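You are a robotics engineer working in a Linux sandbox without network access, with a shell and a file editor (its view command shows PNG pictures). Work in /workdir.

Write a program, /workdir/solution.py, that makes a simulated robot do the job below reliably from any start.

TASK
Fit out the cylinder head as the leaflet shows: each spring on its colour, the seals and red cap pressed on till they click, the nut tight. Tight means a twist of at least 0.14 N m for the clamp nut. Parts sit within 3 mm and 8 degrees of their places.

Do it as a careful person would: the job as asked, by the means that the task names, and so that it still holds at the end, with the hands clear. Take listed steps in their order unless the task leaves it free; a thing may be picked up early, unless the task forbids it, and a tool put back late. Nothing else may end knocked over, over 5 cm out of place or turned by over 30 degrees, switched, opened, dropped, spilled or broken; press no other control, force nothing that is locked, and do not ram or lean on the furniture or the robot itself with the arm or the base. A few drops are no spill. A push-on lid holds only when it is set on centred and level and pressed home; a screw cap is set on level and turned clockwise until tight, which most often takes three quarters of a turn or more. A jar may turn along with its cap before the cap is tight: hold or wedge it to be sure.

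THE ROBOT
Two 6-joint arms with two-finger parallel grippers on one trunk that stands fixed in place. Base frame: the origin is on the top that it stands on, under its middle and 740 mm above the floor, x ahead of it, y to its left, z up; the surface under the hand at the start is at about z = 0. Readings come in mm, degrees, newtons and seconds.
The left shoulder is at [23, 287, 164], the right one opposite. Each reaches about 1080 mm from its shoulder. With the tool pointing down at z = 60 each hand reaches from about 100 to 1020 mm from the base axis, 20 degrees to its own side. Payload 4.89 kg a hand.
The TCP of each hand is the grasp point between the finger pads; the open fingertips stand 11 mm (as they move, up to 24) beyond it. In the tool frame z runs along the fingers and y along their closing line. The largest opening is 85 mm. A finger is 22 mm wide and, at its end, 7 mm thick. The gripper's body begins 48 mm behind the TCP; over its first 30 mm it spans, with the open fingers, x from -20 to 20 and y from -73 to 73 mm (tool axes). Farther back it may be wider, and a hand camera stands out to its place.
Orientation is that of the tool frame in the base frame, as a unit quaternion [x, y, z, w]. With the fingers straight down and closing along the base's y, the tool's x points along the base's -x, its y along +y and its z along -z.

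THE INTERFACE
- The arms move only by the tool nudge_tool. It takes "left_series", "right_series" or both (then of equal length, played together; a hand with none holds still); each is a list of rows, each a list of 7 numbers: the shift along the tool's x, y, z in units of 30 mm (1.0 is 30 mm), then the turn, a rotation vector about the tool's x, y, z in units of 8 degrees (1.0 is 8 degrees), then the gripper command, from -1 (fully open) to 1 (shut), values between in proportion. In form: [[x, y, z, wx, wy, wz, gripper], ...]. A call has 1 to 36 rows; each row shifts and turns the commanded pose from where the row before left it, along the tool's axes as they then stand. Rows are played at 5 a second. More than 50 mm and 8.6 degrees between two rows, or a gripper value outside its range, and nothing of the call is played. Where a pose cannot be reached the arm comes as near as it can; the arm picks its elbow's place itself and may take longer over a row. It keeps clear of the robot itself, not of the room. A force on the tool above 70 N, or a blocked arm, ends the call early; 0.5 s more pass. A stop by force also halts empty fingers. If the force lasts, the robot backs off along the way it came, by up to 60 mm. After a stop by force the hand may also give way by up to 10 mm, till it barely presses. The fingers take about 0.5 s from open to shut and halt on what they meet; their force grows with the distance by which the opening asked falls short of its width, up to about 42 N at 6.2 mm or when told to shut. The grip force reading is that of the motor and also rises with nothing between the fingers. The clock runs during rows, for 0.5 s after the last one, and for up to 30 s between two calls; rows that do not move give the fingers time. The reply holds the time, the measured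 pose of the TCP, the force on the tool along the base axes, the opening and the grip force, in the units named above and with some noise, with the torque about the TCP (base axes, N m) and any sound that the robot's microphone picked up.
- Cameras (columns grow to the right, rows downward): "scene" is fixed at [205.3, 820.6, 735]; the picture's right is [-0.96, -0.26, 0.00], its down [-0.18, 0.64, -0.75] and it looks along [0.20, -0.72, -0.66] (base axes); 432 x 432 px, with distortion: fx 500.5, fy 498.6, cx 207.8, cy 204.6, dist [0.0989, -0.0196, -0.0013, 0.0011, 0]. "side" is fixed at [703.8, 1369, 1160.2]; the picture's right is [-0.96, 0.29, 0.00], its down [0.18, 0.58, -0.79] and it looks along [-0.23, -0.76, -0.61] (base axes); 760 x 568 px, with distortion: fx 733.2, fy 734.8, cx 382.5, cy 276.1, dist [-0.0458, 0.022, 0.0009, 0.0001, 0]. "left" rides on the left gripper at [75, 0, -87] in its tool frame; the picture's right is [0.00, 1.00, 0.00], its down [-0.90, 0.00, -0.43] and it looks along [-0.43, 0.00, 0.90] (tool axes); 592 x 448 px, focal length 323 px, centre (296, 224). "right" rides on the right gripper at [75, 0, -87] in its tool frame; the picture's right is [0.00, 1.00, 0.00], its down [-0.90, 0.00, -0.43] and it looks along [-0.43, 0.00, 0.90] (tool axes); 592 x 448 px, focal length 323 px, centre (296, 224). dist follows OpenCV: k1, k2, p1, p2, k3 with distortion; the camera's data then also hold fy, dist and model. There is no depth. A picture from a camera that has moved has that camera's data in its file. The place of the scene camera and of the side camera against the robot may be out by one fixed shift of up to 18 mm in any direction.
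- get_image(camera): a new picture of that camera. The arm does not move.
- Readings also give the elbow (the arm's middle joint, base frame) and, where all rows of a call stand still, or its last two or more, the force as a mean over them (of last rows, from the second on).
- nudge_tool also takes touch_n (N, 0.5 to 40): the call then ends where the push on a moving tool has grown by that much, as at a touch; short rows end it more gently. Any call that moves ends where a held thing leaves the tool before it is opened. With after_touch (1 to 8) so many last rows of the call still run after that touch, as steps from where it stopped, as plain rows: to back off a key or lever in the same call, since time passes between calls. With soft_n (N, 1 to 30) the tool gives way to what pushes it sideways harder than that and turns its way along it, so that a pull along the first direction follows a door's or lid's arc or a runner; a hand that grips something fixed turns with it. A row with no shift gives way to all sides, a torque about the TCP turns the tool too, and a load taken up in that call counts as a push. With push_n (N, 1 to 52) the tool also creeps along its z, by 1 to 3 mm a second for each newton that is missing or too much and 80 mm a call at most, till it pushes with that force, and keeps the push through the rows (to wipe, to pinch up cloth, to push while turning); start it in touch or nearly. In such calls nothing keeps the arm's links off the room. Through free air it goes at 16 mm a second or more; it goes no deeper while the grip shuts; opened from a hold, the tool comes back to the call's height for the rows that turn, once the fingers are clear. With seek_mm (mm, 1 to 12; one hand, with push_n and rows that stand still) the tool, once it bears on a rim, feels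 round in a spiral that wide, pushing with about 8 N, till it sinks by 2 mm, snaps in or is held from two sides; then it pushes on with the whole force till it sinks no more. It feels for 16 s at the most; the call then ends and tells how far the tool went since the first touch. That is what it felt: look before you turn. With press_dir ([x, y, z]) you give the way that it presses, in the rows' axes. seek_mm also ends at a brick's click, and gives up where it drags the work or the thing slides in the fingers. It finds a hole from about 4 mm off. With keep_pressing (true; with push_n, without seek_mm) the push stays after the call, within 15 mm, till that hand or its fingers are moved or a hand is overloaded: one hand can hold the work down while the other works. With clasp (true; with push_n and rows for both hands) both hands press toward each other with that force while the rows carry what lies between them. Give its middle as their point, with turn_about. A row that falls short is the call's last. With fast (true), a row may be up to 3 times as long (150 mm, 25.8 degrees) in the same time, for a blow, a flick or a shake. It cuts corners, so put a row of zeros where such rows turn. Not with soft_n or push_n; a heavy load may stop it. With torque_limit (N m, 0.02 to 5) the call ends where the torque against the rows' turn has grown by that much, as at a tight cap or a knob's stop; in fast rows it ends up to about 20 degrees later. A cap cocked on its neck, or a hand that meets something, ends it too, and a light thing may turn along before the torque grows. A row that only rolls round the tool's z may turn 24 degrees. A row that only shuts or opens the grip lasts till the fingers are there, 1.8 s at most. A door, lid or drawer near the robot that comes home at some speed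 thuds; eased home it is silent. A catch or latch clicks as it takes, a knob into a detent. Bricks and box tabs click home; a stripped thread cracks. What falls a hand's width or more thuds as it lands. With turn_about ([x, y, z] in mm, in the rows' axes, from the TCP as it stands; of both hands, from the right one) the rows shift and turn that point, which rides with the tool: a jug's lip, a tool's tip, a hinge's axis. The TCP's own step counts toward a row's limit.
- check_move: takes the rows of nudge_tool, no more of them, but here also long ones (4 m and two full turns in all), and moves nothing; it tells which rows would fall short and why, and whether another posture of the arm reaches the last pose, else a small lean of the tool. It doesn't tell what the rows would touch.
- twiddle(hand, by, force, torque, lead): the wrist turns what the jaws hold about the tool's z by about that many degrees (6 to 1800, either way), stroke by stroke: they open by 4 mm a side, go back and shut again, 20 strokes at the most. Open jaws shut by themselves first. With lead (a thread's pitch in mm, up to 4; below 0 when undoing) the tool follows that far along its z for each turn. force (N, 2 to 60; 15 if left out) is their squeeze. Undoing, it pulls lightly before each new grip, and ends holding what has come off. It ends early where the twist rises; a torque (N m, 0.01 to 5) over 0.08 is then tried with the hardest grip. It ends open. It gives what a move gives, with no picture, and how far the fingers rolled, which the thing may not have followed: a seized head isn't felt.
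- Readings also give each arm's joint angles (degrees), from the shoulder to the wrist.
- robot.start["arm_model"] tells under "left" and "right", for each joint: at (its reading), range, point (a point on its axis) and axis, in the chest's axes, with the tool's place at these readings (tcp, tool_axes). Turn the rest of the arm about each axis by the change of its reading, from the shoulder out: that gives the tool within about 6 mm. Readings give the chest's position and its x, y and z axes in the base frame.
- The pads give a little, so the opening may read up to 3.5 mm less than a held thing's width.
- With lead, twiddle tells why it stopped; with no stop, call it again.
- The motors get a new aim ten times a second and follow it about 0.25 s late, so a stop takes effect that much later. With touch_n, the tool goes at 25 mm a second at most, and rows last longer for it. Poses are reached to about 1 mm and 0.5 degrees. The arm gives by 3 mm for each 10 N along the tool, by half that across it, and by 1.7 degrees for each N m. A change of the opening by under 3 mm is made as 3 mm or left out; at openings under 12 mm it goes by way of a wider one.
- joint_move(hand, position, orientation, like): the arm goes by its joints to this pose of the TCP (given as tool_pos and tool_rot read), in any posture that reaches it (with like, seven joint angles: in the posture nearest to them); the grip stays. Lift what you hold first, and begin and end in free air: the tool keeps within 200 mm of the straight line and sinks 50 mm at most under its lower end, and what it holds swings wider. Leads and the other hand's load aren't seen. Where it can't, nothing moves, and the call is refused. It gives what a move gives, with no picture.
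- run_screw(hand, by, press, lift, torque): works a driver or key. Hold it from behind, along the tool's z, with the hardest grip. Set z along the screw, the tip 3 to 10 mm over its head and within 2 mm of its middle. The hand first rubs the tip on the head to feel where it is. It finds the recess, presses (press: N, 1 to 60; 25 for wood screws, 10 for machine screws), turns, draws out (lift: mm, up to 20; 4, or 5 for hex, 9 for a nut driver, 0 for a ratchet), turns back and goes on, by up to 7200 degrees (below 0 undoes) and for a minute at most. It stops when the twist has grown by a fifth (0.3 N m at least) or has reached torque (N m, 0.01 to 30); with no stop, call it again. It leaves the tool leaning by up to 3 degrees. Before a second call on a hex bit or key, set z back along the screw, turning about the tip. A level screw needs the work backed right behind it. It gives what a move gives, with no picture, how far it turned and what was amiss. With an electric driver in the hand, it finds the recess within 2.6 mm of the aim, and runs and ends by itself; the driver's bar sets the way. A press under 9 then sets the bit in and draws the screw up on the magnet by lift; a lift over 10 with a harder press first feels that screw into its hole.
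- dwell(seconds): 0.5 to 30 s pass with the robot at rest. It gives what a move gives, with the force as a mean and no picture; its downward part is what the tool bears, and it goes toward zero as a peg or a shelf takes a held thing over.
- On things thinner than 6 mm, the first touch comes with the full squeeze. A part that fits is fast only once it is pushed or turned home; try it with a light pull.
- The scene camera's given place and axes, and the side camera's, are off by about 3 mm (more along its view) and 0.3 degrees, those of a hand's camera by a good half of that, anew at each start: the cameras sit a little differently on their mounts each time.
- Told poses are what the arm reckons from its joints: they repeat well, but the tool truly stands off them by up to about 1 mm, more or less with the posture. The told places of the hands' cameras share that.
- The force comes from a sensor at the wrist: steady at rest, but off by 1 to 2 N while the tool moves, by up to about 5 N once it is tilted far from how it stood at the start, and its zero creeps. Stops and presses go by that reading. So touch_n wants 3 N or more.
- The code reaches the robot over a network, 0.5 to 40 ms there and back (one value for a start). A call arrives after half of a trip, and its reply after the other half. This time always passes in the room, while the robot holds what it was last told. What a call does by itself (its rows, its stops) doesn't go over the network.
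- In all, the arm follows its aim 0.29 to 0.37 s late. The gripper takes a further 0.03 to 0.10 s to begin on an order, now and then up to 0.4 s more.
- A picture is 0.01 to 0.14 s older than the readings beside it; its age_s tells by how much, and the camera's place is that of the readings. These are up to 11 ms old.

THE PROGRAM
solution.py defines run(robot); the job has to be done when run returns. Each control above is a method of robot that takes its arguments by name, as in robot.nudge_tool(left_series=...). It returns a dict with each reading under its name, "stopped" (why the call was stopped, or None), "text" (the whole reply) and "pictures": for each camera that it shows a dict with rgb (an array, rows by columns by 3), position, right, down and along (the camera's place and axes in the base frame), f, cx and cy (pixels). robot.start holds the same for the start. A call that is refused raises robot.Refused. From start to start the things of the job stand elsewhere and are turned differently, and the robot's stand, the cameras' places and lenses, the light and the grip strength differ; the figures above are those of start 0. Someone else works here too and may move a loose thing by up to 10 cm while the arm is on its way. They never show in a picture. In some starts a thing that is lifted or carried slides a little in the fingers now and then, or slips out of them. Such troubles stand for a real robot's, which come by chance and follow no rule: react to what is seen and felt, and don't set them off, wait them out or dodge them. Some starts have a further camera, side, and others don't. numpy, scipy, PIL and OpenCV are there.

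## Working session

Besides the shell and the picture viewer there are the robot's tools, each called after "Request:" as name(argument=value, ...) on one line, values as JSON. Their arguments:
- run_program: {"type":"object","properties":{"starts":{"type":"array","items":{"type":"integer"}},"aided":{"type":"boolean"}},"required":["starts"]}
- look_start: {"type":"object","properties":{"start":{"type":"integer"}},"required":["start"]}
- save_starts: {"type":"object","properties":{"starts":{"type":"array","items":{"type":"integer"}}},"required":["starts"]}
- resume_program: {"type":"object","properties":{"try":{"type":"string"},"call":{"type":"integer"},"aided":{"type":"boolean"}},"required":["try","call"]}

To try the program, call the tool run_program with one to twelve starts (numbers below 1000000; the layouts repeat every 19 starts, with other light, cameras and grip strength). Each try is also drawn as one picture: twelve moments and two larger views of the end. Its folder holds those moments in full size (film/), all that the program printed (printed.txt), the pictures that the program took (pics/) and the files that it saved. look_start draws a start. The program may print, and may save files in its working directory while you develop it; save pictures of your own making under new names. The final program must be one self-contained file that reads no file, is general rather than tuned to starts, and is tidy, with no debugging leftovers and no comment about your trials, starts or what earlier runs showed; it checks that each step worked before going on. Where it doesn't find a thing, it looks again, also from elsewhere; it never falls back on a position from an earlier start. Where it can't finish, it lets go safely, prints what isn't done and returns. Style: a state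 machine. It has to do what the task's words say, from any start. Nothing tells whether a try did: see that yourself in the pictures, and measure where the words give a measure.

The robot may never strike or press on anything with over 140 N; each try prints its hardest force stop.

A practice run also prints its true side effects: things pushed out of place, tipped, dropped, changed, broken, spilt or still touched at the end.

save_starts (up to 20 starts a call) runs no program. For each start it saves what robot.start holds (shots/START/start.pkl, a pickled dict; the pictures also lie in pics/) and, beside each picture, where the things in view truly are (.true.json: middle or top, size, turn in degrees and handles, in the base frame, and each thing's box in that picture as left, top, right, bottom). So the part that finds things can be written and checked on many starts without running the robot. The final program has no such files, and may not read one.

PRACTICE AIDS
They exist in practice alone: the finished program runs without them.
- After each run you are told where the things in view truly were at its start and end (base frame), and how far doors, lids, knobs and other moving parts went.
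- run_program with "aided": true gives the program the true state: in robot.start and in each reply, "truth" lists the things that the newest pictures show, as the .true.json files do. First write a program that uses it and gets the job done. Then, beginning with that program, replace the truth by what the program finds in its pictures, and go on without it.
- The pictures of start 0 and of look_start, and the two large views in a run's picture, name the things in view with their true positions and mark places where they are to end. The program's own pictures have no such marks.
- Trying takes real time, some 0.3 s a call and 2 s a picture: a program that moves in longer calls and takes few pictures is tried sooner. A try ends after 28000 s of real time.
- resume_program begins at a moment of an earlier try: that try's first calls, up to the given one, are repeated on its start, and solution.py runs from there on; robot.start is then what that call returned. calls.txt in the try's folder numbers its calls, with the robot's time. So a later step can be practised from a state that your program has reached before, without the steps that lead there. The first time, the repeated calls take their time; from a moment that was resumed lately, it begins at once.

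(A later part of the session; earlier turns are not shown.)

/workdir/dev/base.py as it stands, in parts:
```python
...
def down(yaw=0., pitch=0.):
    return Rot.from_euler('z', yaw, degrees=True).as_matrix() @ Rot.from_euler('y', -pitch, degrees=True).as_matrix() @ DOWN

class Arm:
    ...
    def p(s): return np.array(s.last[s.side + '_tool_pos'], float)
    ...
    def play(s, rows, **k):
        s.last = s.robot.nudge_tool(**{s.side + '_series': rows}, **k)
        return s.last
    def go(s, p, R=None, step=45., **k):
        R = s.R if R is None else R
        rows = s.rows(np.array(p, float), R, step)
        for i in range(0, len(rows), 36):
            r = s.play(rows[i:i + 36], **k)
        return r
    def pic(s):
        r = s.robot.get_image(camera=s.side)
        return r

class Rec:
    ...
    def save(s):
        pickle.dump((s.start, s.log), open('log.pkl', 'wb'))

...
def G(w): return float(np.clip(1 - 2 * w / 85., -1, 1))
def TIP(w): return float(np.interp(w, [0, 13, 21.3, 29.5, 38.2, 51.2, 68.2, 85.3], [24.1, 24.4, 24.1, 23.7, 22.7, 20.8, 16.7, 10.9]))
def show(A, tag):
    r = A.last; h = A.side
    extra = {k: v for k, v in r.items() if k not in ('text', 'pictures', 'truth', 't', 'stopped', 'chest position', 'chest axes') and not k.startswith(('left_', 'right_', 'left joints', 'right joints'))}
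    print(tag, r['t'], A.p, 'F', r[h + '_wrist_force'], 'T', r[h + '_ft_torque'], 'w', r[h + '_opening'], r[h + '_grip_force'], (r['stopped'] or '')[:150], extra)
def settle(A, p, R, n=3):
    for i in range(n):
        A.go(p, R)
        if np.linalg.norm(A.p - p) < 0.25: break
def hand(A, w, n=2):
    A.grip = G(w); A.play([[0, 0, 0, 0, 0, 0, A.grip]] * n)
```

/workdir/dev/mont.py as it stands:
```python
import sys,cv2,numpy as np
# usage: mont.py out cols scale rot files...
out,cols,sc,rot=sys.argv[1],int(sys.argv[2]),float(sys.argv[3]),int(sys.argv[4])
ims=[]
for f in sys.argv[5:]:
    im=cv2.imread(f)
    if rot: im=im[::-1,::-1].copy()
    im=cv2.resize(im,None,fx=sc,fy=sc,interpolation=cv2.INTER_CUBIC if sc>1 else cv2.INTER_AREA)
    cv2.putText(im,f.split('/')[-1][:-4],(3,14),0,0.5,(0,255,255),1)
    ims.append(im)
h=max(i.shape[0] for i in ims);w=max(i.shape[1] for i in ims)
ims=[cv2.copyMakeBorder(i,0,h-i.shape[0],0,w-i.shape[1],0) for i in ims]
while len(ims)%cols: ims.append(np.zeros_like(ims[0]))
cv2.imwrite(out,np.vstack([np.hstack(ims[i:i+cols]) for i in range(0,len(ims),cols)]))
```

```bash
cd /workdir; D=$(ls -d runs/*/ | tail -1); cat $D/printed.txt | cut -c1-330 | head -42;  python3 dev/mont.py dev/v.png 3 1 1 $(ls $D/pics/*.png | grep -v 000_)
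```

```text
go 4.2 [ 404.5 -391.7   99.8] F [0.1, -0.4, 0.1] T [0.06, 0.01, 0.0] w 85.3 0.0  {}
zero [ 404.7 -391.7  100. ] [0.0, 1.0, -0.001, 0.0]
zero [ 404.7 -391.7  100. ] [0.0, 1.0, -0.001, 0.0]
zero [ 404.7 -391.7  100. ] [0.0, 1.0, -0.001, 0.0]
0.2 [ 404.7 -391.7  100. ] [0.0, 1.0, -0.001, 0.0]
0.2 [ 404.7 -391.7  100. ] [0.0, 1.0, -0.001, 0.0]
0.2 [ 404.7 -391.7  100. ] [0.0, 1.0, -0.001, 0.0]
0.2 [ 404.5 -390.9  100.1] [0.0, 1.0, -0.001, 0.0]
-0.2 [ 404.5 -390.9  100.1] [0.0, 1.0, -0.001, 0.0]
-0.2 [ 404.8 -391.7  100.1] [0.0, 1.0, -0.001, 0.0]
-0.2 [ 404.8 -391.7  100.1] [0.0, 1.0, -0.001, 0.0]
-0.2 [ 404.8 -391.7  100.1] [0.0, 1.0, -0.001, 0.0]
1 [ 404.4 -390.7  100. ] [0.0, 1.0, -0.001, 0.0]
-1 [ 404.6 -391.8  100. ] [0.0, 1.0, -0.001, 0.0]
3 [ 404.2 -389.5  100. ] [0.0, 1.0, -0.001, 0.0]
-3 [ 404.4 -391.5   99.9] [0.0, 1.0, -0.001, 0.0]
10 [ 403.9 -381.9   99.7] [0.0, 1.0, -0.001, 0.0]
-10 [ 404.5 -392.1   99.7] [0.0, 1.0, 0.0, 0.0]
10 [ 403.9 -382.2   99.7] [0.0, 1.0, -0.001, 0.0]
-10 [ 403.9 -391.5  100.5] [0.0, 1.0, 0.0, 0.0]
30 [ 404.4 -362.1  100.5] [0.0, 1.0, -0.002, 0.0]
-30 [ 404.5 -392.1  100.2] [0.0, 1.0, 0.001, 0.0]
30 [ 404.1 -362.   100.2] [0.0, 1.0, -0.002, 0.0]
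-30 [ 404.5 -391.9   99.9] [0.0, 1.0, 0.001, 0.0]
above 28.6 [ 404.5 -392.3   40.5] F [0.0, -0.7, -0.1] T [0.1, 0.0, 0.01] w 31.7 0.1  {}
down 31.2 [ 404.2 -392.8   26.1] F [0.0, 0.0, -0.3] T [0.0, 0.01, -0.01] w 31.7 0.0  {}
grip 32.5 [ 404.2 -392.8   26.1] F [-0.3, -0.1, -0.2] T [0.01, -0.05, -0.01] w 0.0 33.8  {}
lift 33.7 [ 403.5 -391.5  100. ] F [-0.3, -0.4, -0.3] T [0.05, -0.04, -0.01] w 0.0 33.6  {}
hover 39.9 [338.  -35.5 135.1] F [-0.4, 0.1, -0.3] T [0.01, -0.05, -0.01] w 0.0 33.6  {}
touch 41.3 [338.2 -35.3 129.9] F [0.0, -0.1, 0.8] T [0.04, -0.02, 0.01] w 0.0 33.9 stopped in row 4 (right hand): the force on the tool changed by as much as was asked; the commanded pose now lies on the row's line, as far along as t {'stopped in row 4 (right hand)': "the force on the tool changed by as much as was asked; the co
push 5 43.0 [338.1 -35.3 129.9] F [-0.4, -0.7, 3.3] T [0.03, 0.03, 0.0] w 0.0 34.5  {}
push 10 44.6 [338.1 -35.3 129.9] F [-2.4, -2.3, 11.1] T [0.01, 0.04, 0.02] w 0.0 34.4  {}
push 15 46.3 [338.1 -35.3 129.9] F [-3.5, -3.3, 16.0] T [0.0, 0.06, 0.0] w 0.0 33.6  {}
push 20 48.0 [338.1 -35.3 129.9] F [-4.7, -4.6, 21.4] T [0.01, 0.08, 0.0] w 0.0 33.3  {}
push 25 49.6 [338.1 -35.4 129.9] F [-6.0, -5.4, 26.4] T [0.0, 0.07, 0.0] w 0.0 34.1  {}
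push 30 51.3 [338.1 -35.4 129.8] F [-6.2, -6.2, 29.1] T [0.05, 0.13, 0.01] w 0.0 33.9  {}
push 35 53.0 [338.1 -35.4 129.8] F [-7.4, -7.0, 34.1] T [0.02, 0.13, -0.01] w 0.0 33.7  {}
push 40 54.7 [338.1 -35.4 129.8] F [-8.6, -8.3, 41.8] T [0.01, 0.22, 0.0] w 0.0 33.9  {}
push 48 56.3 [338.1 -35.4 129.8] F [-9.8, -9.3, 47.1] T [0.02, 0.21, -0.01] w 0.0 33.9  {}
t: 56.3
left_tool_pos: [349.7, 399.4, 299.6]
left_tool_rot: [0.0, 1.0, 0.0, 0.0]
```

View /workdir/dev/v.png

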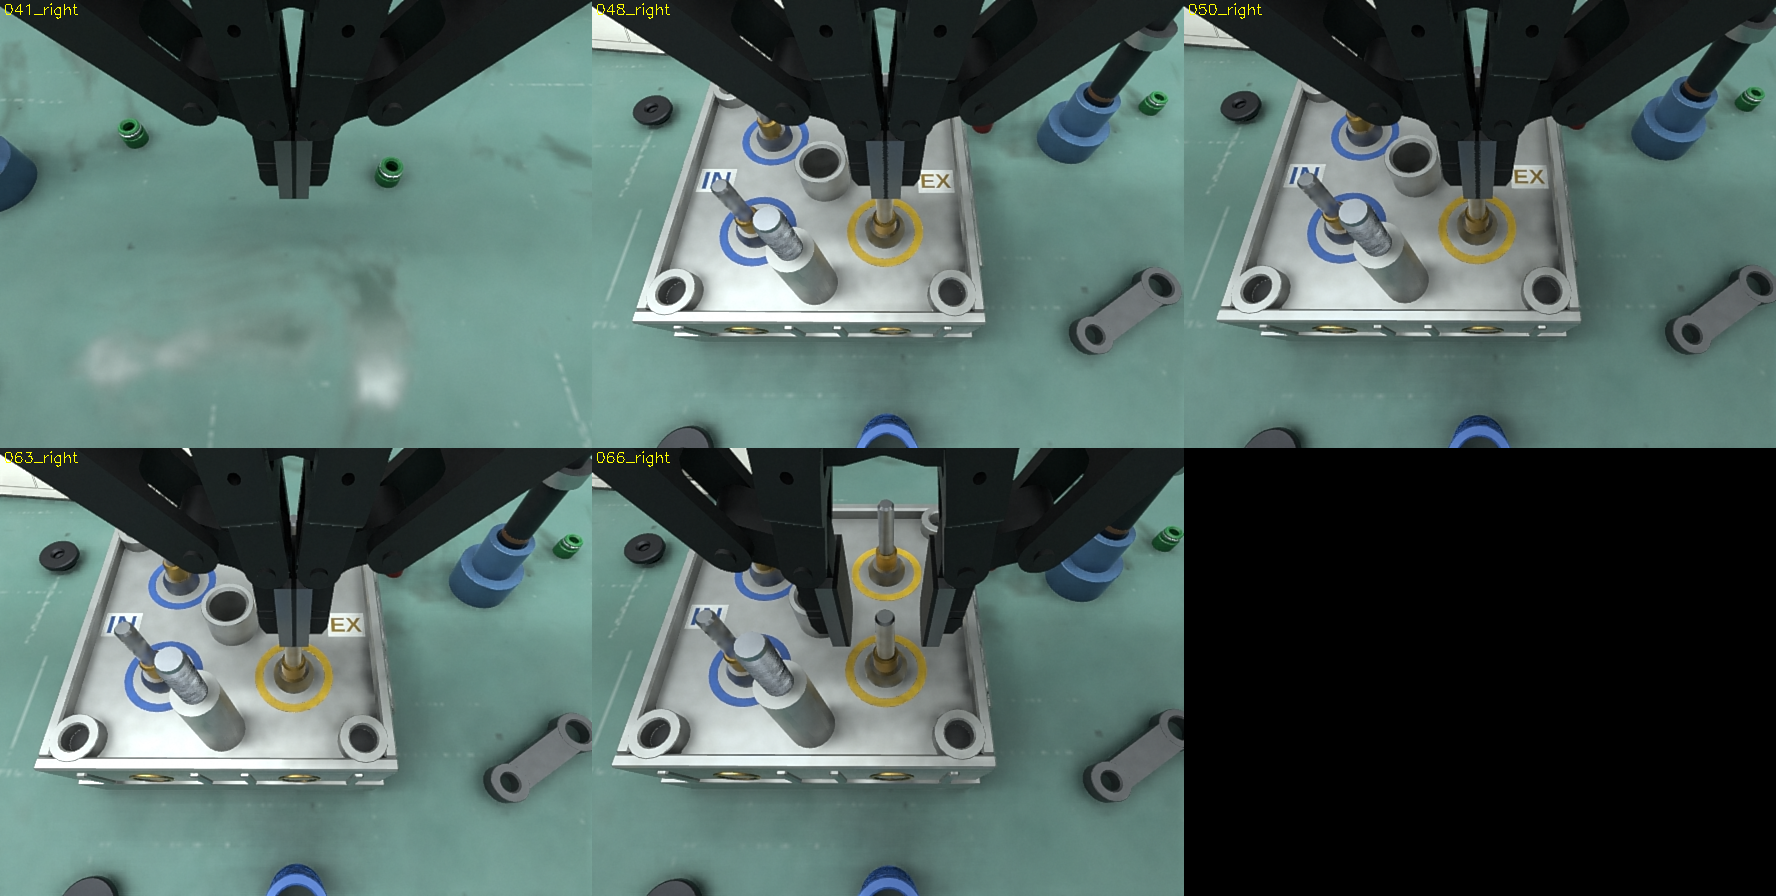

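```bash
cd /workdir; cat >> dev/base.py <<'E'

def near(A, name, xy):
    t = [t for t in A.pic()['truth'] if t['name'] == name]
    return min(t, key=lambda t: np.hypot(*(np.array(t['centre'][:2]) - xy)))
def pick(A, name, xy, w, tipz, yaw=0, gw=0, top=200):
    A.go([*A.p[:2], top]); A.go([*xy, top], down(yaw)); A.grip = G(w + 14)
    for i in range(3):
        A.go([*xy, max(90, tipz + 90)], down(yaw)); t = near(A, name, xy); new = np.array(t['centre'][:2])
        if np.linalg.norm(new - xy) < 2 and i: break
        xy = new
    settle(A, np.array([*xy, tipz + TIP(w)]), down(yaw), 2)
    hand(A, gw); show(A, 'grip ' + name)
    A.go([*xy, top]); show(A, 'lift')
    return t
E
sed -i "s/if k not in ('text', /if not k.startswith('stopped') and k not in ('text', /; s/\[:150\]/[:90]/" dev/base.py
cat dev/base.py > solution.py; cat >> solution.py <<'E'

def run(robot):
    robot = Rec(robot)
    L, A = Arm(robot, 'left'), Arm(robot, 'right')
    L.go([350, 400, 300], down(0))
    for xy, v in (((404, -392), (338, -35)), ((226, -400), (402, -35)), ((157, -75), (338, 35)), ((488, -276), (402, 35))):
        pick(A, 'stem seal', np.array(xy), 17, 2.5, top=230)
        A.go([*v, 230], down(0))
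        settle(A, np.array([*v, 138.]), down(0)); show(A, 'hover'); A.pic()
        A.go([*v, 85], step=3, touch_n=4); show(A, 'touch'); A.pic()
        for f in (5, 10, 15, 20, 25, 30, 35, 40, 48):
            A.play([[0,0,0,0,0,0,A.grip]] * 5, push_n=f); show(A, 'push %d' % f)
        A.pic()
        hand(A, 28); show(A, 'open')
        A.go([*v, 140]); print(near(A, 'stem seal', v))
    robot.save()
E
```

```text
(no output)
```

Request:
run_program(starts=[0], aided=true)

```text
start 0: the program ran to its end; ended at 147 s after 121 calls; force stops 0; side effects: none; picture: runs/008_start0/film.png
truly, at the start (base frame, mm): inlet spring middle [229.0, -37.0, 22.0], turned -68.0 degrees; valve retainer middle [476.0, 170.0, 6.0], turned -164.0 degrees; inlet spring middle [445.0, 452.0, 22.0], turned -93.0 degrees; valve retainer middle [199.0, 127.0, 6.0], turned 91.0 degrees; exhaust spring middle [244.0, 260.0, 22.0], turned 145.0 degrees; valve retainer middle [223.0, 75.0, 6.0], turned 156.0 degrees; exhaust spring middle [277.0, 405.0, 22.0], turned -110.0 degrees; valve retainer middle [366.0, 279.0, 6.0], turned 25.0 degrees; pencil injector middle [450.0, -190.0, 76.0], turned -90.0 degrees; injector clamp middle [305.0, -195.0, 5.0], turned -149.0 degrees; stem seal middle [488.0, -276.0, 8.0], turned -37.0 degrees; stem seal middle [157.0, -75.0, 8.0], turned 38.0 degrees; stem seal middle [226.0, -400.0, 8.0], turned 121.0 degrees; stem seal middle [404.0, -392.0, 8.0], turned -156.0 degrees; clamp nut middle [543.0, -127.0, 7.0], turned 173.0 degrees; injector cap middle [467.0, -120.0, 9.0], turned 103.0 degrees
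truly, at the end (base frame, mm): inlet spring middle [229.0, -37.0, 22.0], turned -68.0 degrees; valve retainer middle [476.0, 170.0, 6.0], turned -164.0 degrees; inlet spring middle [445.0, 452.0, 22.0], turned -93.0 degrees; valve retainer middle [199.0, 127.0, 6.0], turned 91.0 degrees; exhaust spring middle [244.0, 260.0, 22.0], turned 145.0 degrees; valve retainer middle [223.0, 75.0, 6.0], turned 156.0 degrees; exhaust spring middle [277.0, 405.0, 22.0], turned -110.0 degrees; valve retainer middle [366.0, 279.0, 6.0], turned 25.0 degrees; pencil injector middle [450.0, -190.0, 76.0], turned -90.0 degrees; injector clamp middle [305.0, -195.0, 5.0], turned -149.0 degrees; stem seal middle [402.0, 35.0, 77.0], turned -36.0 degrees; stem seal middle [338.0, 35.0, 77.0], turned 37.0 degrees; stem seal middle [226.0, -400.0, 8.0], turned 121.0 degrees; stem seal middle [338.0, -35.0, 77.0], turned -147.0 degrees; clamp nut middle [543.0, -127.0, 7.0], turned 173.0 degrees; injector cap middle [467.0, -120.0, 9.0], turned 103.0 degrees

push 10 95.9 [338.   35.2  97.1] F [-1.4, -1.2, 7.5] T [-0.02, -0.06, 0.01] w 16.4 41.7  {}
push 15 97.6 [338.   35.2  97. ] F [-3.7, -3.5, 16.1] T [-0.06, -0.02, 0.01] w 16.4 41.3  {}
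push 20 99.3 [338.   35.2  96.9] F [-4.8, -4.7, 21.0] T [-0.07, -0.01, 0.0] w 16.4 42.1  {}
push 25 101.0 [338.   35.2  96.9] F [-5.1, -5.3, 23.4] T [-0.07, 0.03, 0.01] w 16.4 42.3  {}
push 30 102.6 [338.   35.2  96.8] F [-6.1, -6.3, 28.3] T [-0.11, 0.05, 0.0] w 16.4 42.0  {}
push 35 104.3 [338.   35.   95.1] F [-6.9, -7.6, 32.2] T [-0.19, 0.14, 0.0] w 16.4 41.9  {'heard': 'snap'}
push 40 106.0 [338.2  35.1  90.9] F [-4.2, -10.3, 35.4] T [-0.25, 0.1, 0.03] w 16.4 41.5  {}
push 48 107.7 [338.2  35.2  90.9] F [-7.2, -12.3, 47.4] T [-0.34, 0.12, 0.02] w 16.4 42.1  {}
open 109.4 [338.2  35.1  90.9] F [-0.4, 0.1, 0.3] T [-0.02, -0.06, 0.01] w 27.6 0.1  {}
{'name': 'stem seal', 'centre': [338.0, 35.0, 77.0], 'size': [17.0, 16.0, 15.0], 'yaw': 37.0, 'tilt': 0, 'foot_top_z': [69.0, 84.0]}
grip stem seal 119.6 [ 488.7 -275.4   26.5] F [-0.6, 0.0, 0.1] T [0.0, -0.09, 0.0] w 16.4 42.2  {}
lift 121.3 [ 488.  -277.6  230.2] F [-0.1, 0.0, -0.5] T [0.0, -0.02, -0.01] w 16.4 41.5  {}
hover 126.7 [401.8  35.4 138.7] F [-0.1, 0.0, -0.3] T [0.01, -0.01, 0.0] w 16.4 42.1  {}
touch 128.8 [402.5  35.2 121.4] F [0.8, -0.5, 0.4] T [0.0, -0.01, 0.01] w 16.4 41.8 stopped in row 8 (right hand): the force on the tool changed by as much as was asked; the  {}
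push 5 130.5 [402.4  35.1 118. ] F [-0.4, -0.2, 0.2] T [0.02, -0.1, 0.01] w 16.4 41.6  {}
push 10 132.2 [402.5  35.4 100.1] F [-0.1, -0.3, 0.2] T [0.03, -0.05, 0.0] w 16.4 42.3  {}
push 15 133.9 [402.6  35.1  95.8] F [0.3, -4.3, 14.8] T [-0.1, -0.05, 0.03] w 16.4 41.5  {'heard': 'snap'}
push 20 135.5 [402.6  35.2  95.8] F [-0.3, -5.3, 19.2] T [-0.14, 0.02, 0.04] w 16.4 42.1  {}
push 25 137.2 [402.5  35.1  95.8] F [-2.5, -3.8, 26.3] T [-0.1, 0.02, 0.02] w 16.4 42.1  {}
push 30 138.9 [402.5  35.1  95.7] F [-3.2, -4.3, 29.1] T [-0.15, 0.0, 0.0] w 16.4 41.4  {}
push 35 140.6 [402.8  35.2  94.5] F [-3.4, -8.3, 35.1] T [-0.19, 0.08, 0.01] w 16.4 42.4  {}
push 40 142.2 [403.   35.1  90.7] F [-4.5, -9.6, 38.1] T [-0.16, 0.13, 0.02] w 16.4 41.8  {}
push 48 143.9 [403.   35.1  90.7] F [-6.6, -11.7, 48.3] T [-0.21, 0.21, 0.01] w 16.4 41.5  {}
open 145.6 [402.9  34.9  90.7] F [0.3, -0.3, 0.1] T [0.03, 0.03, 0.01] w 27.6 0.0  {}
{'name': 'stem seal', 'centre': [402.0, 35.0, 77.0], 'size': [17.0, 16.0, 15.0], 'yaw': -36.0, 'tilt': 0, 'foot_top_z': [69.0, 84.0]}
```

```bash
cd /workdir; D=$(ls -d runs/*/ | tail -1); cat $D/printed.txt | cut -c1-250 | head -42;  python3 dev/mont.py dev/v.png 4 0.8 1 $(ls $D/pics/*.png | grep -v 000_ | head -12)
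```

```text
grip stem seal 10.6 [ 404.3 -391.7   26.1] F [0.0, -0.5, 0.4] T [0.06, -0.01, 0.0] w 17.2 42.2  {}
lift 12.2 [ 403.5 -392.6  229.9] F [0.0, 0.0, -0.4] T [-0.02, 0.01, -0.01] w 17.2 41.3  {}
hover 17.7 [337.6 -34.6 138.4] F [-0.2, -0.1, -0.1] T [0.02, -0.02, 0.0] w 17.2 42.1  {}
touch 19.9 [337.9 -34.7 121. ] F [0.0, -0.4, -0.5] T [0.01, -0.02, -0.01] w 17.2 42.3 stopped in row 8 (right hand): the force on the tool changed by as much as was asked; the  {}
push 5 21.6 [337.9 -34.8 112.1] F [0.0, -0.3, 0.7] T [0.02, -0.02, 0.0] w 17.2 41.9  {}
push 10 23.2 [338.1 -34.6  96.4] F [-0.6, -0.3, 4.1] T [-0.09, -0.01, 0.01] w 17.2 42.0  {}
push 15 24.9 [338.2 -34.5  96.3] F [-3.1, -2.5, 14.3] T [-0.1, 0.05, 0.01] w 17.2 41.2  {}
push 20 26.6 [338.2 -34.5  96.2] F [-3.7, -3.7, 19.5] T [-0.11, 0.16, 0.01] w 17.2 41.5  {}
push 25 28.2 [338.2 -34.7  95.4] F [-6.2, -6.0, 26.0] T [-0.18, 0.16, 0.01] w 17.2 41.6  {'heard': 'snap'}
push 30 29.9 [338.1 -34.7  95.1] F [-6.3, -5.4, 29.5] T [-0.13, 0.13, -0.01] w 16.9 42.0  {}
push 35 31.6 [338.3 -34.9  93.5] F [-6.3, -6.0, 32.0] T [-0.16, 0.15, -0.02] w 16.9 41.6  {}
push 40 33.3 [339.1 -35.   90.7] F [-6.5, -7.1, 38.5] T [-0.14, 0.18, -0.05] w 16.4 41.9  {}
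push 48 34.9 [339.1 -35.   90.6] F [-7.8, -8.8, 46.7] T [-0.18, 0.23, -0.01] w 16.4 41.8  {}
open 36.7 [339.1 -35.1  90.6] F [0.0, 0.1, 0.5] T [-0.02, 0.0, 0.01] w 27.6 0.0  {}
{'name': 'stem seal', 'centre': [338.0, -35.0, 77.0], 'size': [17.0, 16.0, 15.0], 'yaw': -147.0, 'tilt': 0, 'foot_top_z': [69.0, 84.0]}
grip stem seal 47.2 [ 230.8 -385.6  211.3] F [-0.2, -0.3, -0.1] T [0.03, -0.03, 0.01] w 0.0 33.9  {}
lift 48.0 [ 230.8 -385.6  211.3] F [-0.2, -0.1, -0.4] T [0.01, -0.02, 0.0] w 0.0 33.5  {'right hand out of reach, approached as far as the arm can': "row 1 (row 1: the arm would meet the robot's body; short by 24.0 mm and 0.0 degrees)"}
hover 54.6 [402.  -34.9 138.5] F [-0.1, -0.2, 0.3] T [0.02, -0.01, 0.01] w 0.0 33.7  {}
touch 56.1 [401.9 -35.1 130. ] F [-0.5, -0.1, 0.7] T [0.04, -0.06, 0.01] w 0.0 34.0 stopped in row 5 (right hand): the force on the tool changed by as much as was asked; the  {}
push 5 57.8 [401.9 -35.1 130. ] F [-1.3, -1.0, 5.2] T [0.01, 0.01, 0.02] w 0.0 33.7  {}
push 10 59.5 [401.9 -35.1 130. ] F [-2.4, -2.1, 10.3] T [0.03, 0.06, 0.01] w 0.0 34.0  {}
push 15 61.2 [401.9 -35.1 130. ] F [-3.9, -3.1, 15.5] T [0.03, 0.04, 0.0] w 0.0 33.8  {}
push 20 62.8 [401.9 -35.1 130. ] F [-4.8, -4.2, 20.3] T [0.04, 0.1, 0.01] w 0.0 33.4  {}
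push 25 64.5 [401.9 -35.1 130. ] F [-6.0, -5.0, 25.2] T [0.03, 0.14, 0.01] w 0.0 33.6  {}
push 30 66.2 [401.9 -35.1 130. ] F [-7.3, -6.1, 30.1] T [0.02, 0.13, 0.03] w 0.0 33.4  {}
push 35 67.9 [401.9 -35.1 130. ] F [-8.6, -6.5, 35.1] T [-0.06, 0.16, 0.03] w 0.0 33.9  {}
push 40 69.5 [401.9 -35.2 130. ] F [-9.4, -8.0, 39.7] T [0.0, 0.21, 0.03] w 0.0 33.9  {}
push 48 71.2 [401.9 -35.2 130. ] F [-11.5, -9.2, 47.0] T [-0.02, 0.2, 0.02] w 0.0 34.0  {}
open 73.3 [401.9 -35.1 129.9] F [-0.1, -0.2, 0.2] T [0.02, -0.02, 0.01] w 28.1 0.0  {}
{'name': 'stem seal', 'centre': [338.0, -35.0, 77.0], 'size': [17.0, 16.0, 15.0], 'yaw': -147.0, 'tilt': 0, 'foot_top_z': [69.0, 84.0]}
grip stem seal 83.9 [156.7 -74.8  26.6] F [-0.2, 0.2, 0.0] T [-0.02, -0.03, 0.0] w 16.4 41.5  {}
lift 85.6 [157.2 -75.9 229.9] F [-0.7, 0.3, -0.1] T [-0.05, -0.09, -0.02] w 16.4 41.4  {}
hover 90.4 [337.9  35.3 138.6] F [-0.2, 0.1, -0.1] T [-0.02, -0.02, -0.01] w 16.4 42.1  {}
touch 92.6 [338.   35.2 121.3] F [0.2, 0.0, -0.2] T [-0.02, 0.02, 0.0] w 16.4 42.0 stopped in row 8 (right hand): the force on the tool changed by as much as was asked; the  {}
push 5 94.3 [338.1  35.1 112.6] F [-0.2, -0.1, 0.7] T [-0.03, 0.01, 0.0] w 16.4 42.3  {}
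push 10 95.9 [338.   35.2  97.1] F [-1.4, -1.2, 7.5] T [-0.02, -0.06, 0.01] w 16.4 41.7  {}
push 15 97.6 [338.   35.2  97. ] F [-3.7, -3.5, 16.1] T [-0.06, -0.02, 0.01] w 16.4 41.3  {}
push 20 99.3 [338.   35.2  96.9] F [-4.8, -4.7, 21.0] T [-0.07, -0.01, 0.0] w 16.4 42.1  {}
push 25 101.0 [338.   35.2  96.9] F [-5.1, -5.3, 23.4] T [-0.07, 0.03, 0.01] w 16.4 42.3  {}
push 30 102.6 [338.   35.2  96.8] F [-6.1, -6.3, 28.3] T [-0.11, 0.05, 0.0] w 16.4 42.0  {}
push 35 104.3 [338.   35.   95.1] F [-6.9, -7.6, 32.2] T [-0.19, 0.14, 0.0] w 16.4 41.9  {'heard': 'snap'}
push 40 106.0 [338.2  35.1  90.9] F [-4.2, -10.3, 35.4] T [-0.25, 0.1, 0.03] w 16.4 41.5  {}
```

View /workdir/dev/v.png

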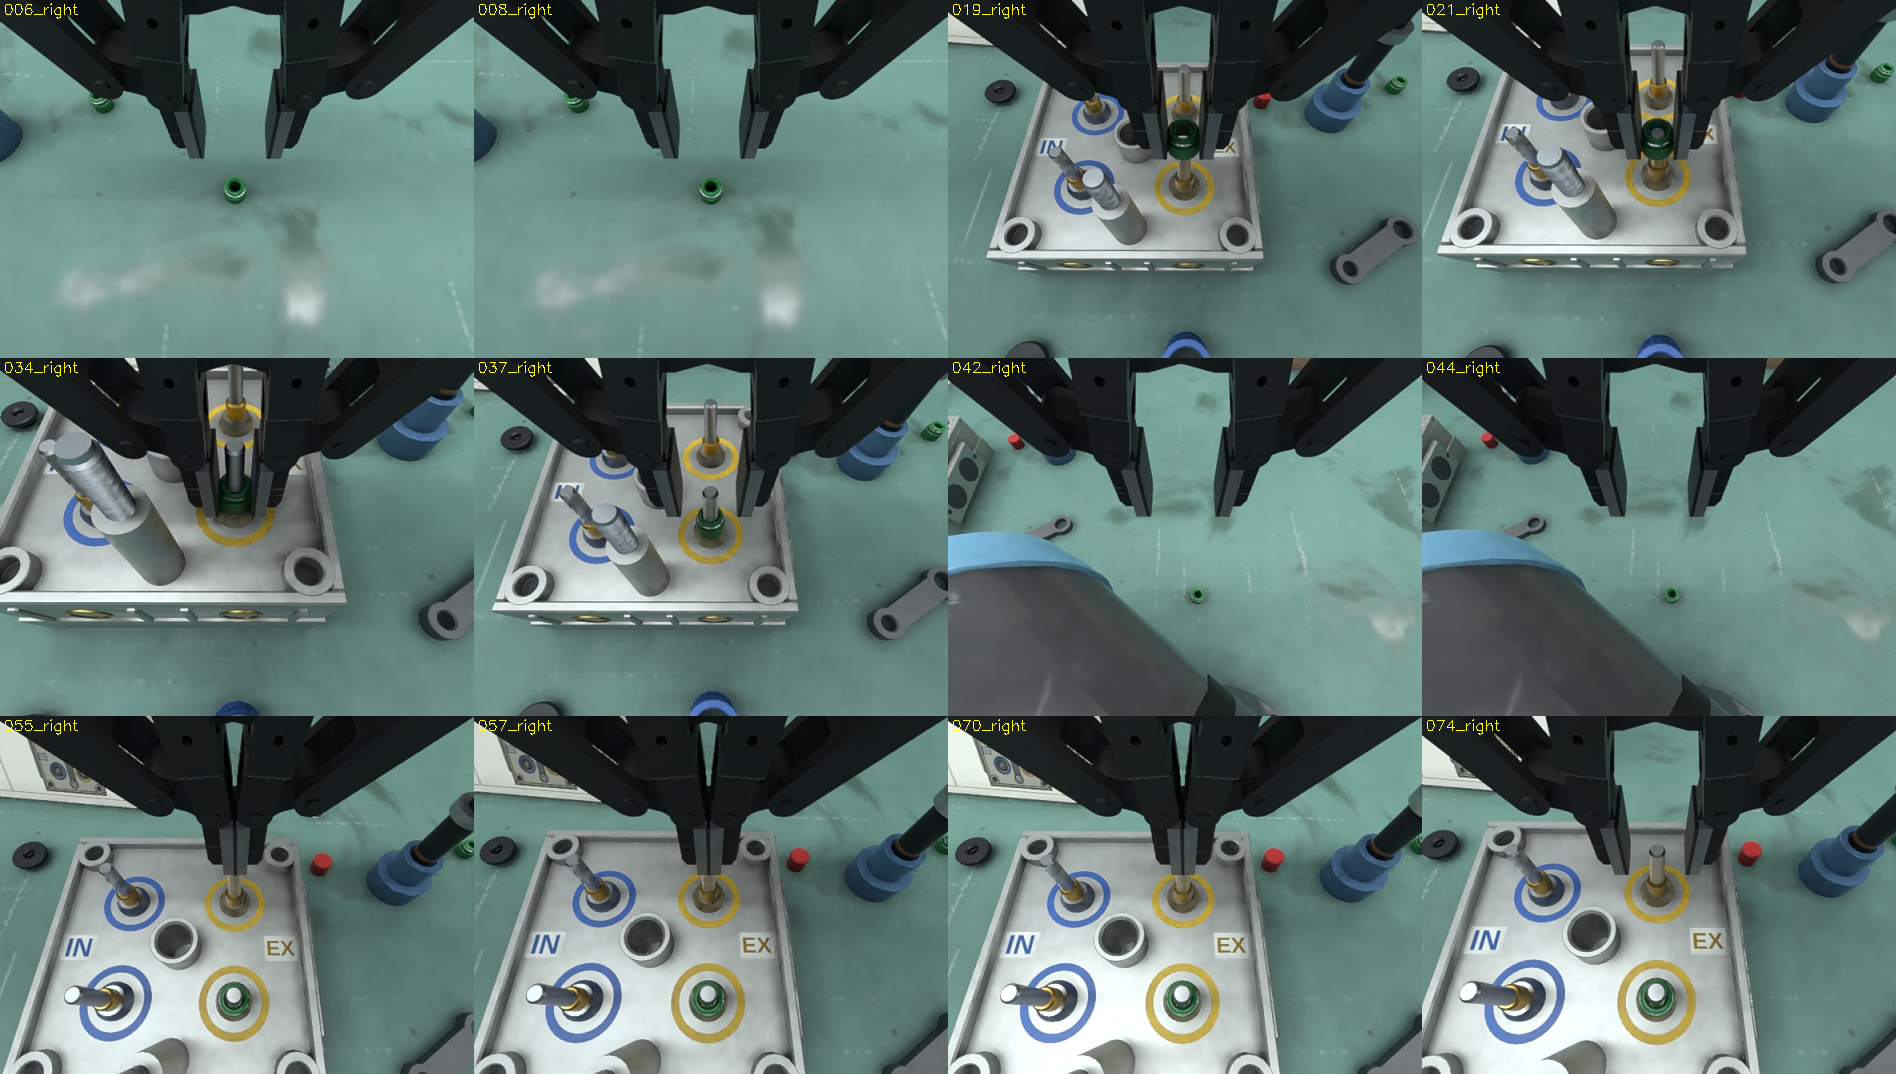

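```bash
cd /workdir; cat dev/base.py > solution.py; cat >> solution.py <<'E'

def run(robot):
    robot = Rec(robot)
    print(robot.start.keys())
    r = robot.dwell(seconds=0.5)
    L, A = Arm(robot, 'left'), Arm(robot, 'right')
    L.last = A.last = r
    A.go([402, 35, 230]); A.go([600, -520, 450]); show(A, 'park')
    A, B = L, A
    A.go([400, 100, 250]); A.go([330, -250, 230], down(-90)); show(A, 'via')
    xy = np.array([226, -400]); v = (402, -35)
    pick(A, 'stem seal', xy, 17, 2.5, yaw=-90, top=200)
    A.go([330, -250, 230]); A.go([*v, 230], down(0))
    settle(A, np.array([*v, 138.]), down(0)); show(A, 'hover')
    A.go([*v, 85], step=3, touch_n=8); show(A, 'touch')
    A.go([*v, 85], step=3, touch_n=8); show(A, 'touch')
    hand(A, 26); A.go([*v, 115]); print(near(A, 'stem seal', v)); hand(A, 10, 4); show(A, 'narrow'); A.pic()
    A.go([*v, 100], step=2, touch_n=4); show(A, 'touch')
    for f in (10, 15, 20, 25, 30, 35, 40, 50):
        A.play([[0,0,0,0,0,0,A.grip]] * 5, push_n=f); show(A, 'push %d' % f)
    A.pic()
    A.go([*v, 140]); print(near(A, 'stem seal', v))
    for name, xy, v in (('inlet spring', (229, -37), (402, 35)), ('inlet spring', (445, 452), (338, 35)), ('exhaust spring', (244, 260), (402, -35)), ('exhaust spring', (277, 405), (338, -35))):
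        pick(A, name, np.array(xy), 31, 22, top=220)
        A.go([*v, 220], down(0))
        settle(A, np.array([*v, 160.]), down(0)); show(A, 'hover'); A.pic()
        A.go([*v, 100], step=3, touch_n=5); show(A, 'touch')
        A.play([[0,0,0,0,0,0,A.grip]] * 5, push_n=6); show(A, 'push')
        hand(A, 40); A.go([*v, 150]); print(near(A, name, v))
    for xy, v in (((476, 170), (402, 35)), ((199, 127), (338, 35)), ((223, 75), (402, -35)), ((366, 279), (338, -35))):
        name = 'valve retainer'
        pick(A, name, np.array(xy), 31, 2, top=200)
        A.go([*v, 200], down(0))
        settle(A, np.array([*v, 140.]), down(0)); show(A, 'hover'); A.pic()
        A.go([*v, 110], step=3, touch_n=5); show(A, 'touch')
        A.play([[0,0,0,0,0,0,A.grip]] * 5, push_n=6); show(A, 'push')
        hand(A, 40); A.go([*v, 150]); print(near(A, name, v))
    A.go([370, 200, 250]); A.go([350, 400, 300])
    robot.save()
E
```

```text
(no output)
```

Request:
resume_program(try="runs/008_start0", call=121, aided=true)

```text
start 0: the program ran to its end; ended at 380 s after 199 calls; force stops 0; side effects: none; picture: runs/009_start0/film.png
truly, at the start (base frame, mm): inlet spring middle [229.0, -37.0, 22.0], turned -68.0 degrees; valve retainer middle [476.0, 170.0, 6.0], turned -164.0 degrees; inlet spring middle [445.0, 452.0, 22.0], turned -93.0 degrees; valve retainer middle [199.0, 127.0, 6.0], turned 91.0 degrees; exhaust spring middle [244.0, 260.0, 22.0], turned 145.0 degrees; valve retainer middle [223.0, 75.0, 6.0], turned 156.0 degrees; exhaust spring middle [277.0, 405.0, 22.0], turned -110.0 degrees; valve retainer middle [366.0, 279.0, 6.0], turned 25.0 degrees; pencil injector middle [450.0, -190.0, 76.0], turned -90.0 degrees; injector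 clamp middle [305.0, -195.0, 5.0], turned -149.0 degrees; stem seal middle [488.0, -276.0, 8.0], turned -37.0 degrees; stem seal middle [157.0, -75.0, 8.0], turned 38.0 degrees; stem seal middle [226.0, -400.0, 8.0], turned 121.0 degrees; stem seal middle [404.0, -392.0, 8.0], turned -156.0 degrees; clamp nut middle [543.0, -127.0, 7.0], turned 173.0 degrees; injector cap middle [467.0, -120.0, 9.0], turned 103.0 degrees
truly, at the end (base frame, mm): inlet spring middle [402.0, 35.0, 82.0], turned -69.0 degrees; valve retainer middle [402.0, 35.0, 104.0], turned -164.0 degrees; inlet spring middle [387.0, 510.0, 22.0], turned -89.0 degrees; valve retainer middle [337.0, 35.0, 90.0], turned 91.0 degrees; exhaust spring middle [402.0, -35.0, 82.0], turned 144.0 degrees; valve retainer middle [402.0, -35.0, 104.0], turned 157.0 degrees; exhaust spring middle [338.0, -35.0, 82.0], turned -108.0 degrees; valve retainer middle [338.0, -35.0, 104.0], turned 24.0 degrees; pencil injector middle [450.0, -190.0, 76.0], turned -90.0 degrees; injector clamp middle [305.0, -195.0, 5.0], turned -149.0 degrees; stem seal middle [402.0, 35.0, 77.0], turned -36.0 degrees; stem seal middle [338.0, 35.0, 77.0], turned 36.0 degrees; stem seal middle [226.0, -400.0, 8.0], turned 121.0 degrees; stem seal middle [337.0, -35.0, 77.0], turned -147.0 degrees; clamp nut middle [543.0, -127.0, 7.0], turned 173.0 degrees; injector cap middle [467.0, -120.0, 9.0], turned 103.0 degrees
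0.4, 0.0] T [0.07, 0.06, -0.01] w 30.7 41.5  {}
hover 307.0 [401.8  35.1 140.1] F [0.7, -0.4, 0.2] T [0.08, 0.08, 0.01] w 30.7 41.7  {}
touch 309.1 [402.5  34.8 126.2] F [0.1, 0.5, 1.1] T [-0.01, 0.05, 0.01] w 30.7 42.0 stopped in row 8 (left hand): the force on the tool changed by as much as was asked; the c {}
push 310.8 [402.6  34.7 125.9] F [-1.1, 1.3, 7.6] T [0.06, 0.11, 0.04] w 30.7 41.9  {}
{'name': 'valve retainer', 'centre': [402.0, 35.0, 104.0], 'size': [32.0, 32.0, 11.0], 'yaw': -164.0, 'tilt': 0, 'foot_top_z': [98.0, 109.0]}
grip valve retainer 321.5 [199.3 126.6  25.6] F [0.2, -0.4, 0.3] T [0.05, 0.02, 0.02] w 32.0 41.4  {}
lift 323.0 [198.5 128.1 199.9] F [0.3, 0.2, -0.1] T [-0.03, 0.04, 0.01] w 32.0 41.8  {}
hover 327.3 [337.9  35.3 140.2] F [0.3, -0.3, 0.0] T [0.06, 0.05, 0.02] w 32.0 41.9  {}
touch 330.2 [337.9  35.3 110.8] F [0.1, 0.0, 0.0] T [0.0, 0.02, 0.03] w 32.0 41.7  {}
push 331.8 [337.9  35.2 109.4] F [-1.4, 0.9, 5.6] T [0.09, 0.03, 0.01] w 32.0 41.3  {}
{'name': 'valve retainer', 'centre': [337.0, 35.0, 90.0], 'size': [32.0, 32.0, 11.0], 'yaw': 91.0, 'tilt': 0, 'foot_top_z': [84.0, 95.0]}
grip valve retainer 342.2 [222.7  75.3  25.2] F [0.4, -0.7, 0.9] T [0.1, 0.03, 0.02] w 31.7 41.5  {}
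lift 343.7 [223.3  75.2 199.6] F [0.5, -0.3, -0.1] T [0.05, 0.06, 0.01] w 31.7 42.0  {}
hover 348.2 [401.6 -35.1 140.4] F [0.3, -0.4, 0.0] T [0.05, 0.04, 0.0] w 31.7 41.9  {}
touch 350.2 [401.8 -34.9 125.7] F [0.0, -0.3, 1.3] T [0.06, 0.0, 0.02] w 31.7 41.7 stopped in row 8 (left hand): the force on the tool changed by as much as was asked; the c {}
push 351.9 [401.8 -34.9 125.6] F [-1.1, 0.4, 5.2] T [0.09, -0.01, 0.01] w 31.7 41.9  {}
{'name': 'valve retainer', 'centre': [402.0, -35.0, 104.0], 'size': [32.0, 32.0, 11.0], 'yaw': 157.0, 'tilt': 0, 'foot_top_z': [98.0, 109.0]}
grip valve retainer 363.3 [365.5 279.3  25.3] F [0.5, 0.1, 0.8] T [0.01, 0.06, 0.02] w 31.7 41.8  {}
lift 364.7 [365.6 279.2 200.1] F [0.3, -0.7, 0.0] T [0.12, 0.07, 0.02] w 31.7 41.9  {}
hover 370.0 [338.3 -34.2 139.9] F [0.4, -0.3, -0.5] T [0.04, 0.05, 0.02] w 31.7 42.0  {}
touch 371.7 [337.7 -34.2 128.6] F [-0.6, -0.7, -0.4] T [0.08, 0.06, 0.01] w 31.7 41.7 stopped in row 6 (left hand): the force on the tool changed by as much as was asked; the c {}
push 373.4 [337.7 -34.8 125.1] F [-0.9, 1.1, 4.3] T [0.04, 0.16, 0.01] w 31.7 41.8  {}
{'name': 'valve retainer', 'centre': [338.0, -35.0, 104.0], 'size': [32.0, 32.0, 11.0], 'yaw': 24.0, 'tilt': 0, 'foot_top_z': [98.0, 109.0]}
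```

```bash
cd /workdir; D=$(ls -d runs/*/ | tail -1); cat $D/printed.txt | cut -c1-220 | head -48; ls $D/pics/*.png | wc -l
```

```text
dict_keys(['stopped', 'text', 't', 'left_tool_pos', 'left_tool_rot', 'left_wrist_force', 'left_ft_torque', 'left_opening', 'left_grip_force', 'left_joint angles', 'left_elbow', 'right_tool_pos', 'right_tool_rot', 'right_
park 152.5 [ 598.9 -519.8  451.4] F [-0.1, 0.3, -0.3] T [-0.07, -0.01, -0.01] w 85.3 0.1  {}
via 157.6 [ 330.6 -249.8  230.8] F [0.0, -0.2, -0.1] T [0.02, 0.01, 0.0] w 85.3 0.1  {}
grip stem seal 165.4 [ 264.7 -345.1  198.1] F [0.0, -0.2, 0.3] T [0.04, 0.02, 0.02] w 0.0 33.6  {}
lift 166.3 [ 264.7 -345.1  198.1] F [-0.4, -0.1, 0.4] T [0.03, -0.04, 0.01] w 0.0 33.5  {'left hand out of reach, approached as far as the arm can': 'row 1 (row 1: the arm would meet the other arm; short by 34.0 mm and 0
hover 173.7 [402.1 -35.  137.6] F [-0.1, -0.3, 0.4] T [0.05, 0.0, 0.0] w 0.0 33.8  {}
touch 175.3 [402.  -35.3 129.6] F [0.0, -0.6, 1.6] T [0.07, -0.02, 0.01] w 0.0 34.0 stopped in row 6 (left hand): the force on the tool changed by as much as was asked; the c {}
touch 176.4 [402.  -35.3 129.6] F [0.2, -0.5, 1.0] T [0.05, -0.01, 0.0] w 0.0 33.7 stopped in row 3 (left hand): the force on the tool changed by as much as was asked; the c {}
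{'name': 'stem seal', 'centre': [338.0, -35.0, 77.0], 'size': [17.0, 16.0, 15.0], 'yaw': -147.0, 'tilt': 0, 'foot_top_z': [69.0, 84.0]}
narrow 180.2 [402.2 -34.4 115.4] F [0.2, -0.4, 0.2] T [0.05, 0.03, 0.02] w 9.9 0.1  {}
touch 182.5 [401.6 -35.2 101.1] F [-0.4, 1.0, 3.0] T [0.04, -0.01, 0.0] w 9.9 0.3  {}
push 10 184.2 [401.8 -35.1 100.5] F [-1.2, 2.5, 9.6] T [0.12, 0.04, 0.01] w 10.4 1.5  {}
push 15 185.9 [401.9 -35.1 100.4] F [-3.1, 3.2, 14.9] T [0.1, 0.02, 0.02] w 10.9 2.6  {}
push 20 187.6 [402.7 -35.1  96.3] F [0.3, 3.5, 14.0] T [0.1, 0.03, 0.01] w 12.0 21.5  {}
push 25 189.2 [402.5 -35.   92. ] F [-1.9, 5.1, 24.8] T [0.09, 0.02, 0.02] w 12.0 21.3  {}
push 30 190.9 [402.5 -35.   92. ] F [-3.4, 6.7, 31.8] T [0.1, 0.07, 0.01] w 12.0 21.6  {}
push 35 192.6 [402.5 -35.   92. ] F [-4.0, 7.1, 34.5] T [0.12, 0.09, -0.02] w 12.0 21.1  {}
push 40 194.2 [402.5 -35.   92. ] F [-5.0, 8.1, 39.3] T [0.16, 0.11, 0.02] w 12.0 21.8  {}
push 50 195.9 [402.4 -35.   92. ] F [-7.1, 9.8, 48.9] T [0.23, 0.14, 0.03] w 12.0 21.3  {}
{'name': 'stem seal', 'centre': [337.0, -35.0, 77.0], 'size': [17.0, 16.0, 15.0], 'yaw': -147.0, 'tilt': 0, 'foot_top_z': [69.0, 84.0]}
grip inlet spring 205.8 [229.1 -36.5  46. ] F [0.2, 0.5, 3.1] T [0.02, 0.09, 0.02] w 31.2 41.7  {}
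lift 207.2 [229.5 -37.7 219.1] F [0.6, -0.2, -0.3] T [0.04, 0.09, 0.0] w 31.2 42.1  {}
hover 211.7 [401.5  35.1 160.4] F [0.5, -0.3, 0.1] T [0.04, 0.07, 0.0] w 31.2 42.1  {}
touch 216.5 [401.8  35.  105.8] F [0.5, -0.6, 0.8] T [0.06, 0.06, 0.01] w 31.2 41.4 stopped in row 21 (left hand): the force on the tool changed by as much as was asked; the  {}
push 218.2 [401.8  35.  105.8] F [-0.2, 0.5, 5.7] T [0.06, 0.13, 0.0] w 31.2 41.9  {}
{'name': 'inlet spring', 'centre': [402.0, 35.0, 82.0], 'size': [31.0, 31.0, 44.0], 'yaw': -68.0, 'tilt': 0, 'foot_top_z': [60.0, 104.0]}
grip inlet spring 230.0 [445.5 451.7  45.6] F [0.2, 0.0, 0.4] T [0.01, 0.01, -0.01] w 0.0 33.4  {}
lift 231.4 [445.  451.7 219.9] F [0.1, -0.1, -0.6] T [0.01, 0.01, -0.02] w 0.0 33.9  {}
hover 236.9 [338.1  34.5 159.9] F [-0.2, -0.8, 0.2] T [0.12, -0.02, 0.0] w 0.0 34.2  {}
touch 239.9 [338.1  34.4 129.9] F [0.5, -0.3, 1.0] T [0.05, 0.04, 0.02] w 0.0 34.0 stopped in row 12 (left hand): the force on the tool changed by as much as was asked; the  {}
push 241.6 [338.1  34.4 129.9] F [-0.7, 0.5, 5.5] T [0.1, 0.06, 0.04] w 0.0 33.9  {}
{'name': 'inlet spring', 'centre': [402.0, 35.0, 82.0], 'size': [31.0, 31.0, 44.0], 'yaw': -68.0, 'tilt': 0, 'foot_top_z': [60.0, 104.0]}
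grip exhaust spring 253.3 [243.2 260.6  45. ] F [0.6, -0.5, 0.4] T [0.08, 0.04, 0.03] w 31.2 42.0  {}
lift 254.8 [244.9 259.6 219.6] F [0.3, -0.6, -0.4] T [0.09, 0.05, 0.01] w 31.2 41.7  {}
hover 260.0 [402.4 -34.6 160.3] F [0.0, -0.6, -0.6] T [0.1, 0.02, 0.0] w 31.2 42.1  {}
touch 264.9 [402.4 -34.5 104.8] F [0.4, -0.4, 1.3] T [0.06, 0.1, 0.01] w 31.2 41.6 stopped in row 21 (left hand): the force on the tool changed by as much as was asked; the  {}
push 266.5 [402.3 -34.5 104.8] F [-1.1, 0.6, 5.8] T [0.07, 0.04, 0.02] w 31.2 41.6  {}
{'name': 'exhaust spring', 'centre': [402.0, -35.0, 82.0], 'size': [31.0, 31.0, 44.0], 'yaw': 144.0, 'tilt': 0, 'foot_top_z': [60.0, 104.0]}
grip exhaust spring 279.3 [277.4 405.2  60.9] F [0.4, -0.7, 0.6] T [0.13, 0.05, 0.02] w 30.7 41.2  {}
lift 280.8 [276.9 405.6 218.9] F [0.4, -0.1, -1.1] T [0.02, 0.04, 0.02] w 30.7 41.0  {}
hover 286.4 [338.3 -35.  160.1] F [0.3, -0.1, -0.3] T [0.03, 0.05, 0.01] w 30.7 41.6  {}
touch 290.1 [338.  -35.  120.9] F [0.3, 0.2, 1.1] T [0.02, 0.06, 0.02] w 30.7 41.7 stopped in row 16 (left hand): the force on the tool changed by as much as was asked; the  {}
push 291.8 [338.  -35.1 120.8] F [-0.3, 0.7, 3.4] T [0.12, 0.06, 0.02] w 30.7 41.4  {}
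{'name': 'exhaust spring', 'centre': [338.0, -35.0, 82.0], 'size': [31.0, 31.0, 44.0], 'yaw': -109.0, 'tilt': 0, 'foot_top_z': [60.0, 104.0]}
grip valve retainer 303.0 [476.4 169.7  25.4] F [0.5, -0.3, 1.1] T [0.05, 0.05, 0.01] w 30.7 41.4  {}
lift 304.4 [474.8 171.  200. ] F [0.5, -0.4, 0.0] T [0.07, 0.06, -0.01] w 30.7 41.5  {}
hover 307.0 [401.8  35.1 140.1] F [0.7, -0.4, 0.2] T [0.08, 0.08, 0.01] w 30.7 41.7  {}
touch 309.1 [402.5  34.8 126.2] F [0.1, 0.5, 1.1] T [-0.01, 0.05, 0.01] w 30.7 42.0 stopped in row 8 (left hand): the force on the tool changed by as much as was asked; the c {}
39
```

```bash
cd /workdir; tail -2 runs/009_start0/calls.txt; cat dev/base.py > solution.py; cat >> solution.py <<'E'

def run(robot):
    robot = Rec(robot)
    r = robot.dwell(seconds=0.5)
    L, A = Arm(robot, 'left'), Arm(robot, 'right')
    L.last = A.last = r
    A.go([450, -300, 300], down(0))
    name = 'pencil injector'; v = (370, 0)
    pick(A, name, np.array([450, -190]), 13.5, 112, top=270); A.pic()
    L.last = A.last; L.go([330, 250, 260], down(-90, 40))
    A.go([*v, 280], down(0)); L.pic()
    settle(A, np.array([*v, 222.]), down(0)); show(A, 'hover'); A.pic(); L.pic()
    for i in range(2):
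        A.go([*v, 120], step=3, touch_n=5); show(A, 'touch')
    A.play([[0,0,0,0,0,0,A.grip]] * 5, push_n=8); show(A, 'push')
    hand(A, 26); A.go([*v, 200]); print(near(A, name, v))
    name = 'injector clamp'
    A.go([305, -195, 220])
    t = near(A, name, (305, -195)); print(t)
    yaw = t['yaw'] + 90
    pick(A, name, np.array([305, -195]), 17, 2, yaw=yaw, top=220); A.pic()
    v = (370 - 30.1, 0)
    A.go([*v, 220], down(0)); settle(A, np.array([*v, 185.]), down(0)); show(A, 'hover'); A.pic()
    for i in range(2):
        A.go([*v, 120], step=3, touch_n=5); show(A, 'touch'); A.pic()
    A.play([[0,0,0,0,0,0,A.grip]] * 5, push_n=8); show(A, 'push')
    hand(A, 26); A.go([*v, 200]); print(near(A, name, v))
    name = 'clamp nut'
    A.go([400, -100, 220]); 
    pick(A, name, np.array([543, -127]), 17, 3.5, yaw=0, top=220); A.pic()
    v = (308, 0)
    A.go([*v, 220], down(0)); settle(A, np.array([*v, 165.]), down(0)); show(A, 'hover'); A.pic()
    A.go([*v, 140], step=2, touch_n=4); show(A, 'touch'); A.pic()
    A.play([[0,0,0,0,0,0,A.grip]] * 5, push_n=5); show(A, 'push')
    robot.save()
E
```

```text
319 377.9 s nudge_tool
320 379.5 s nudge_tool
```

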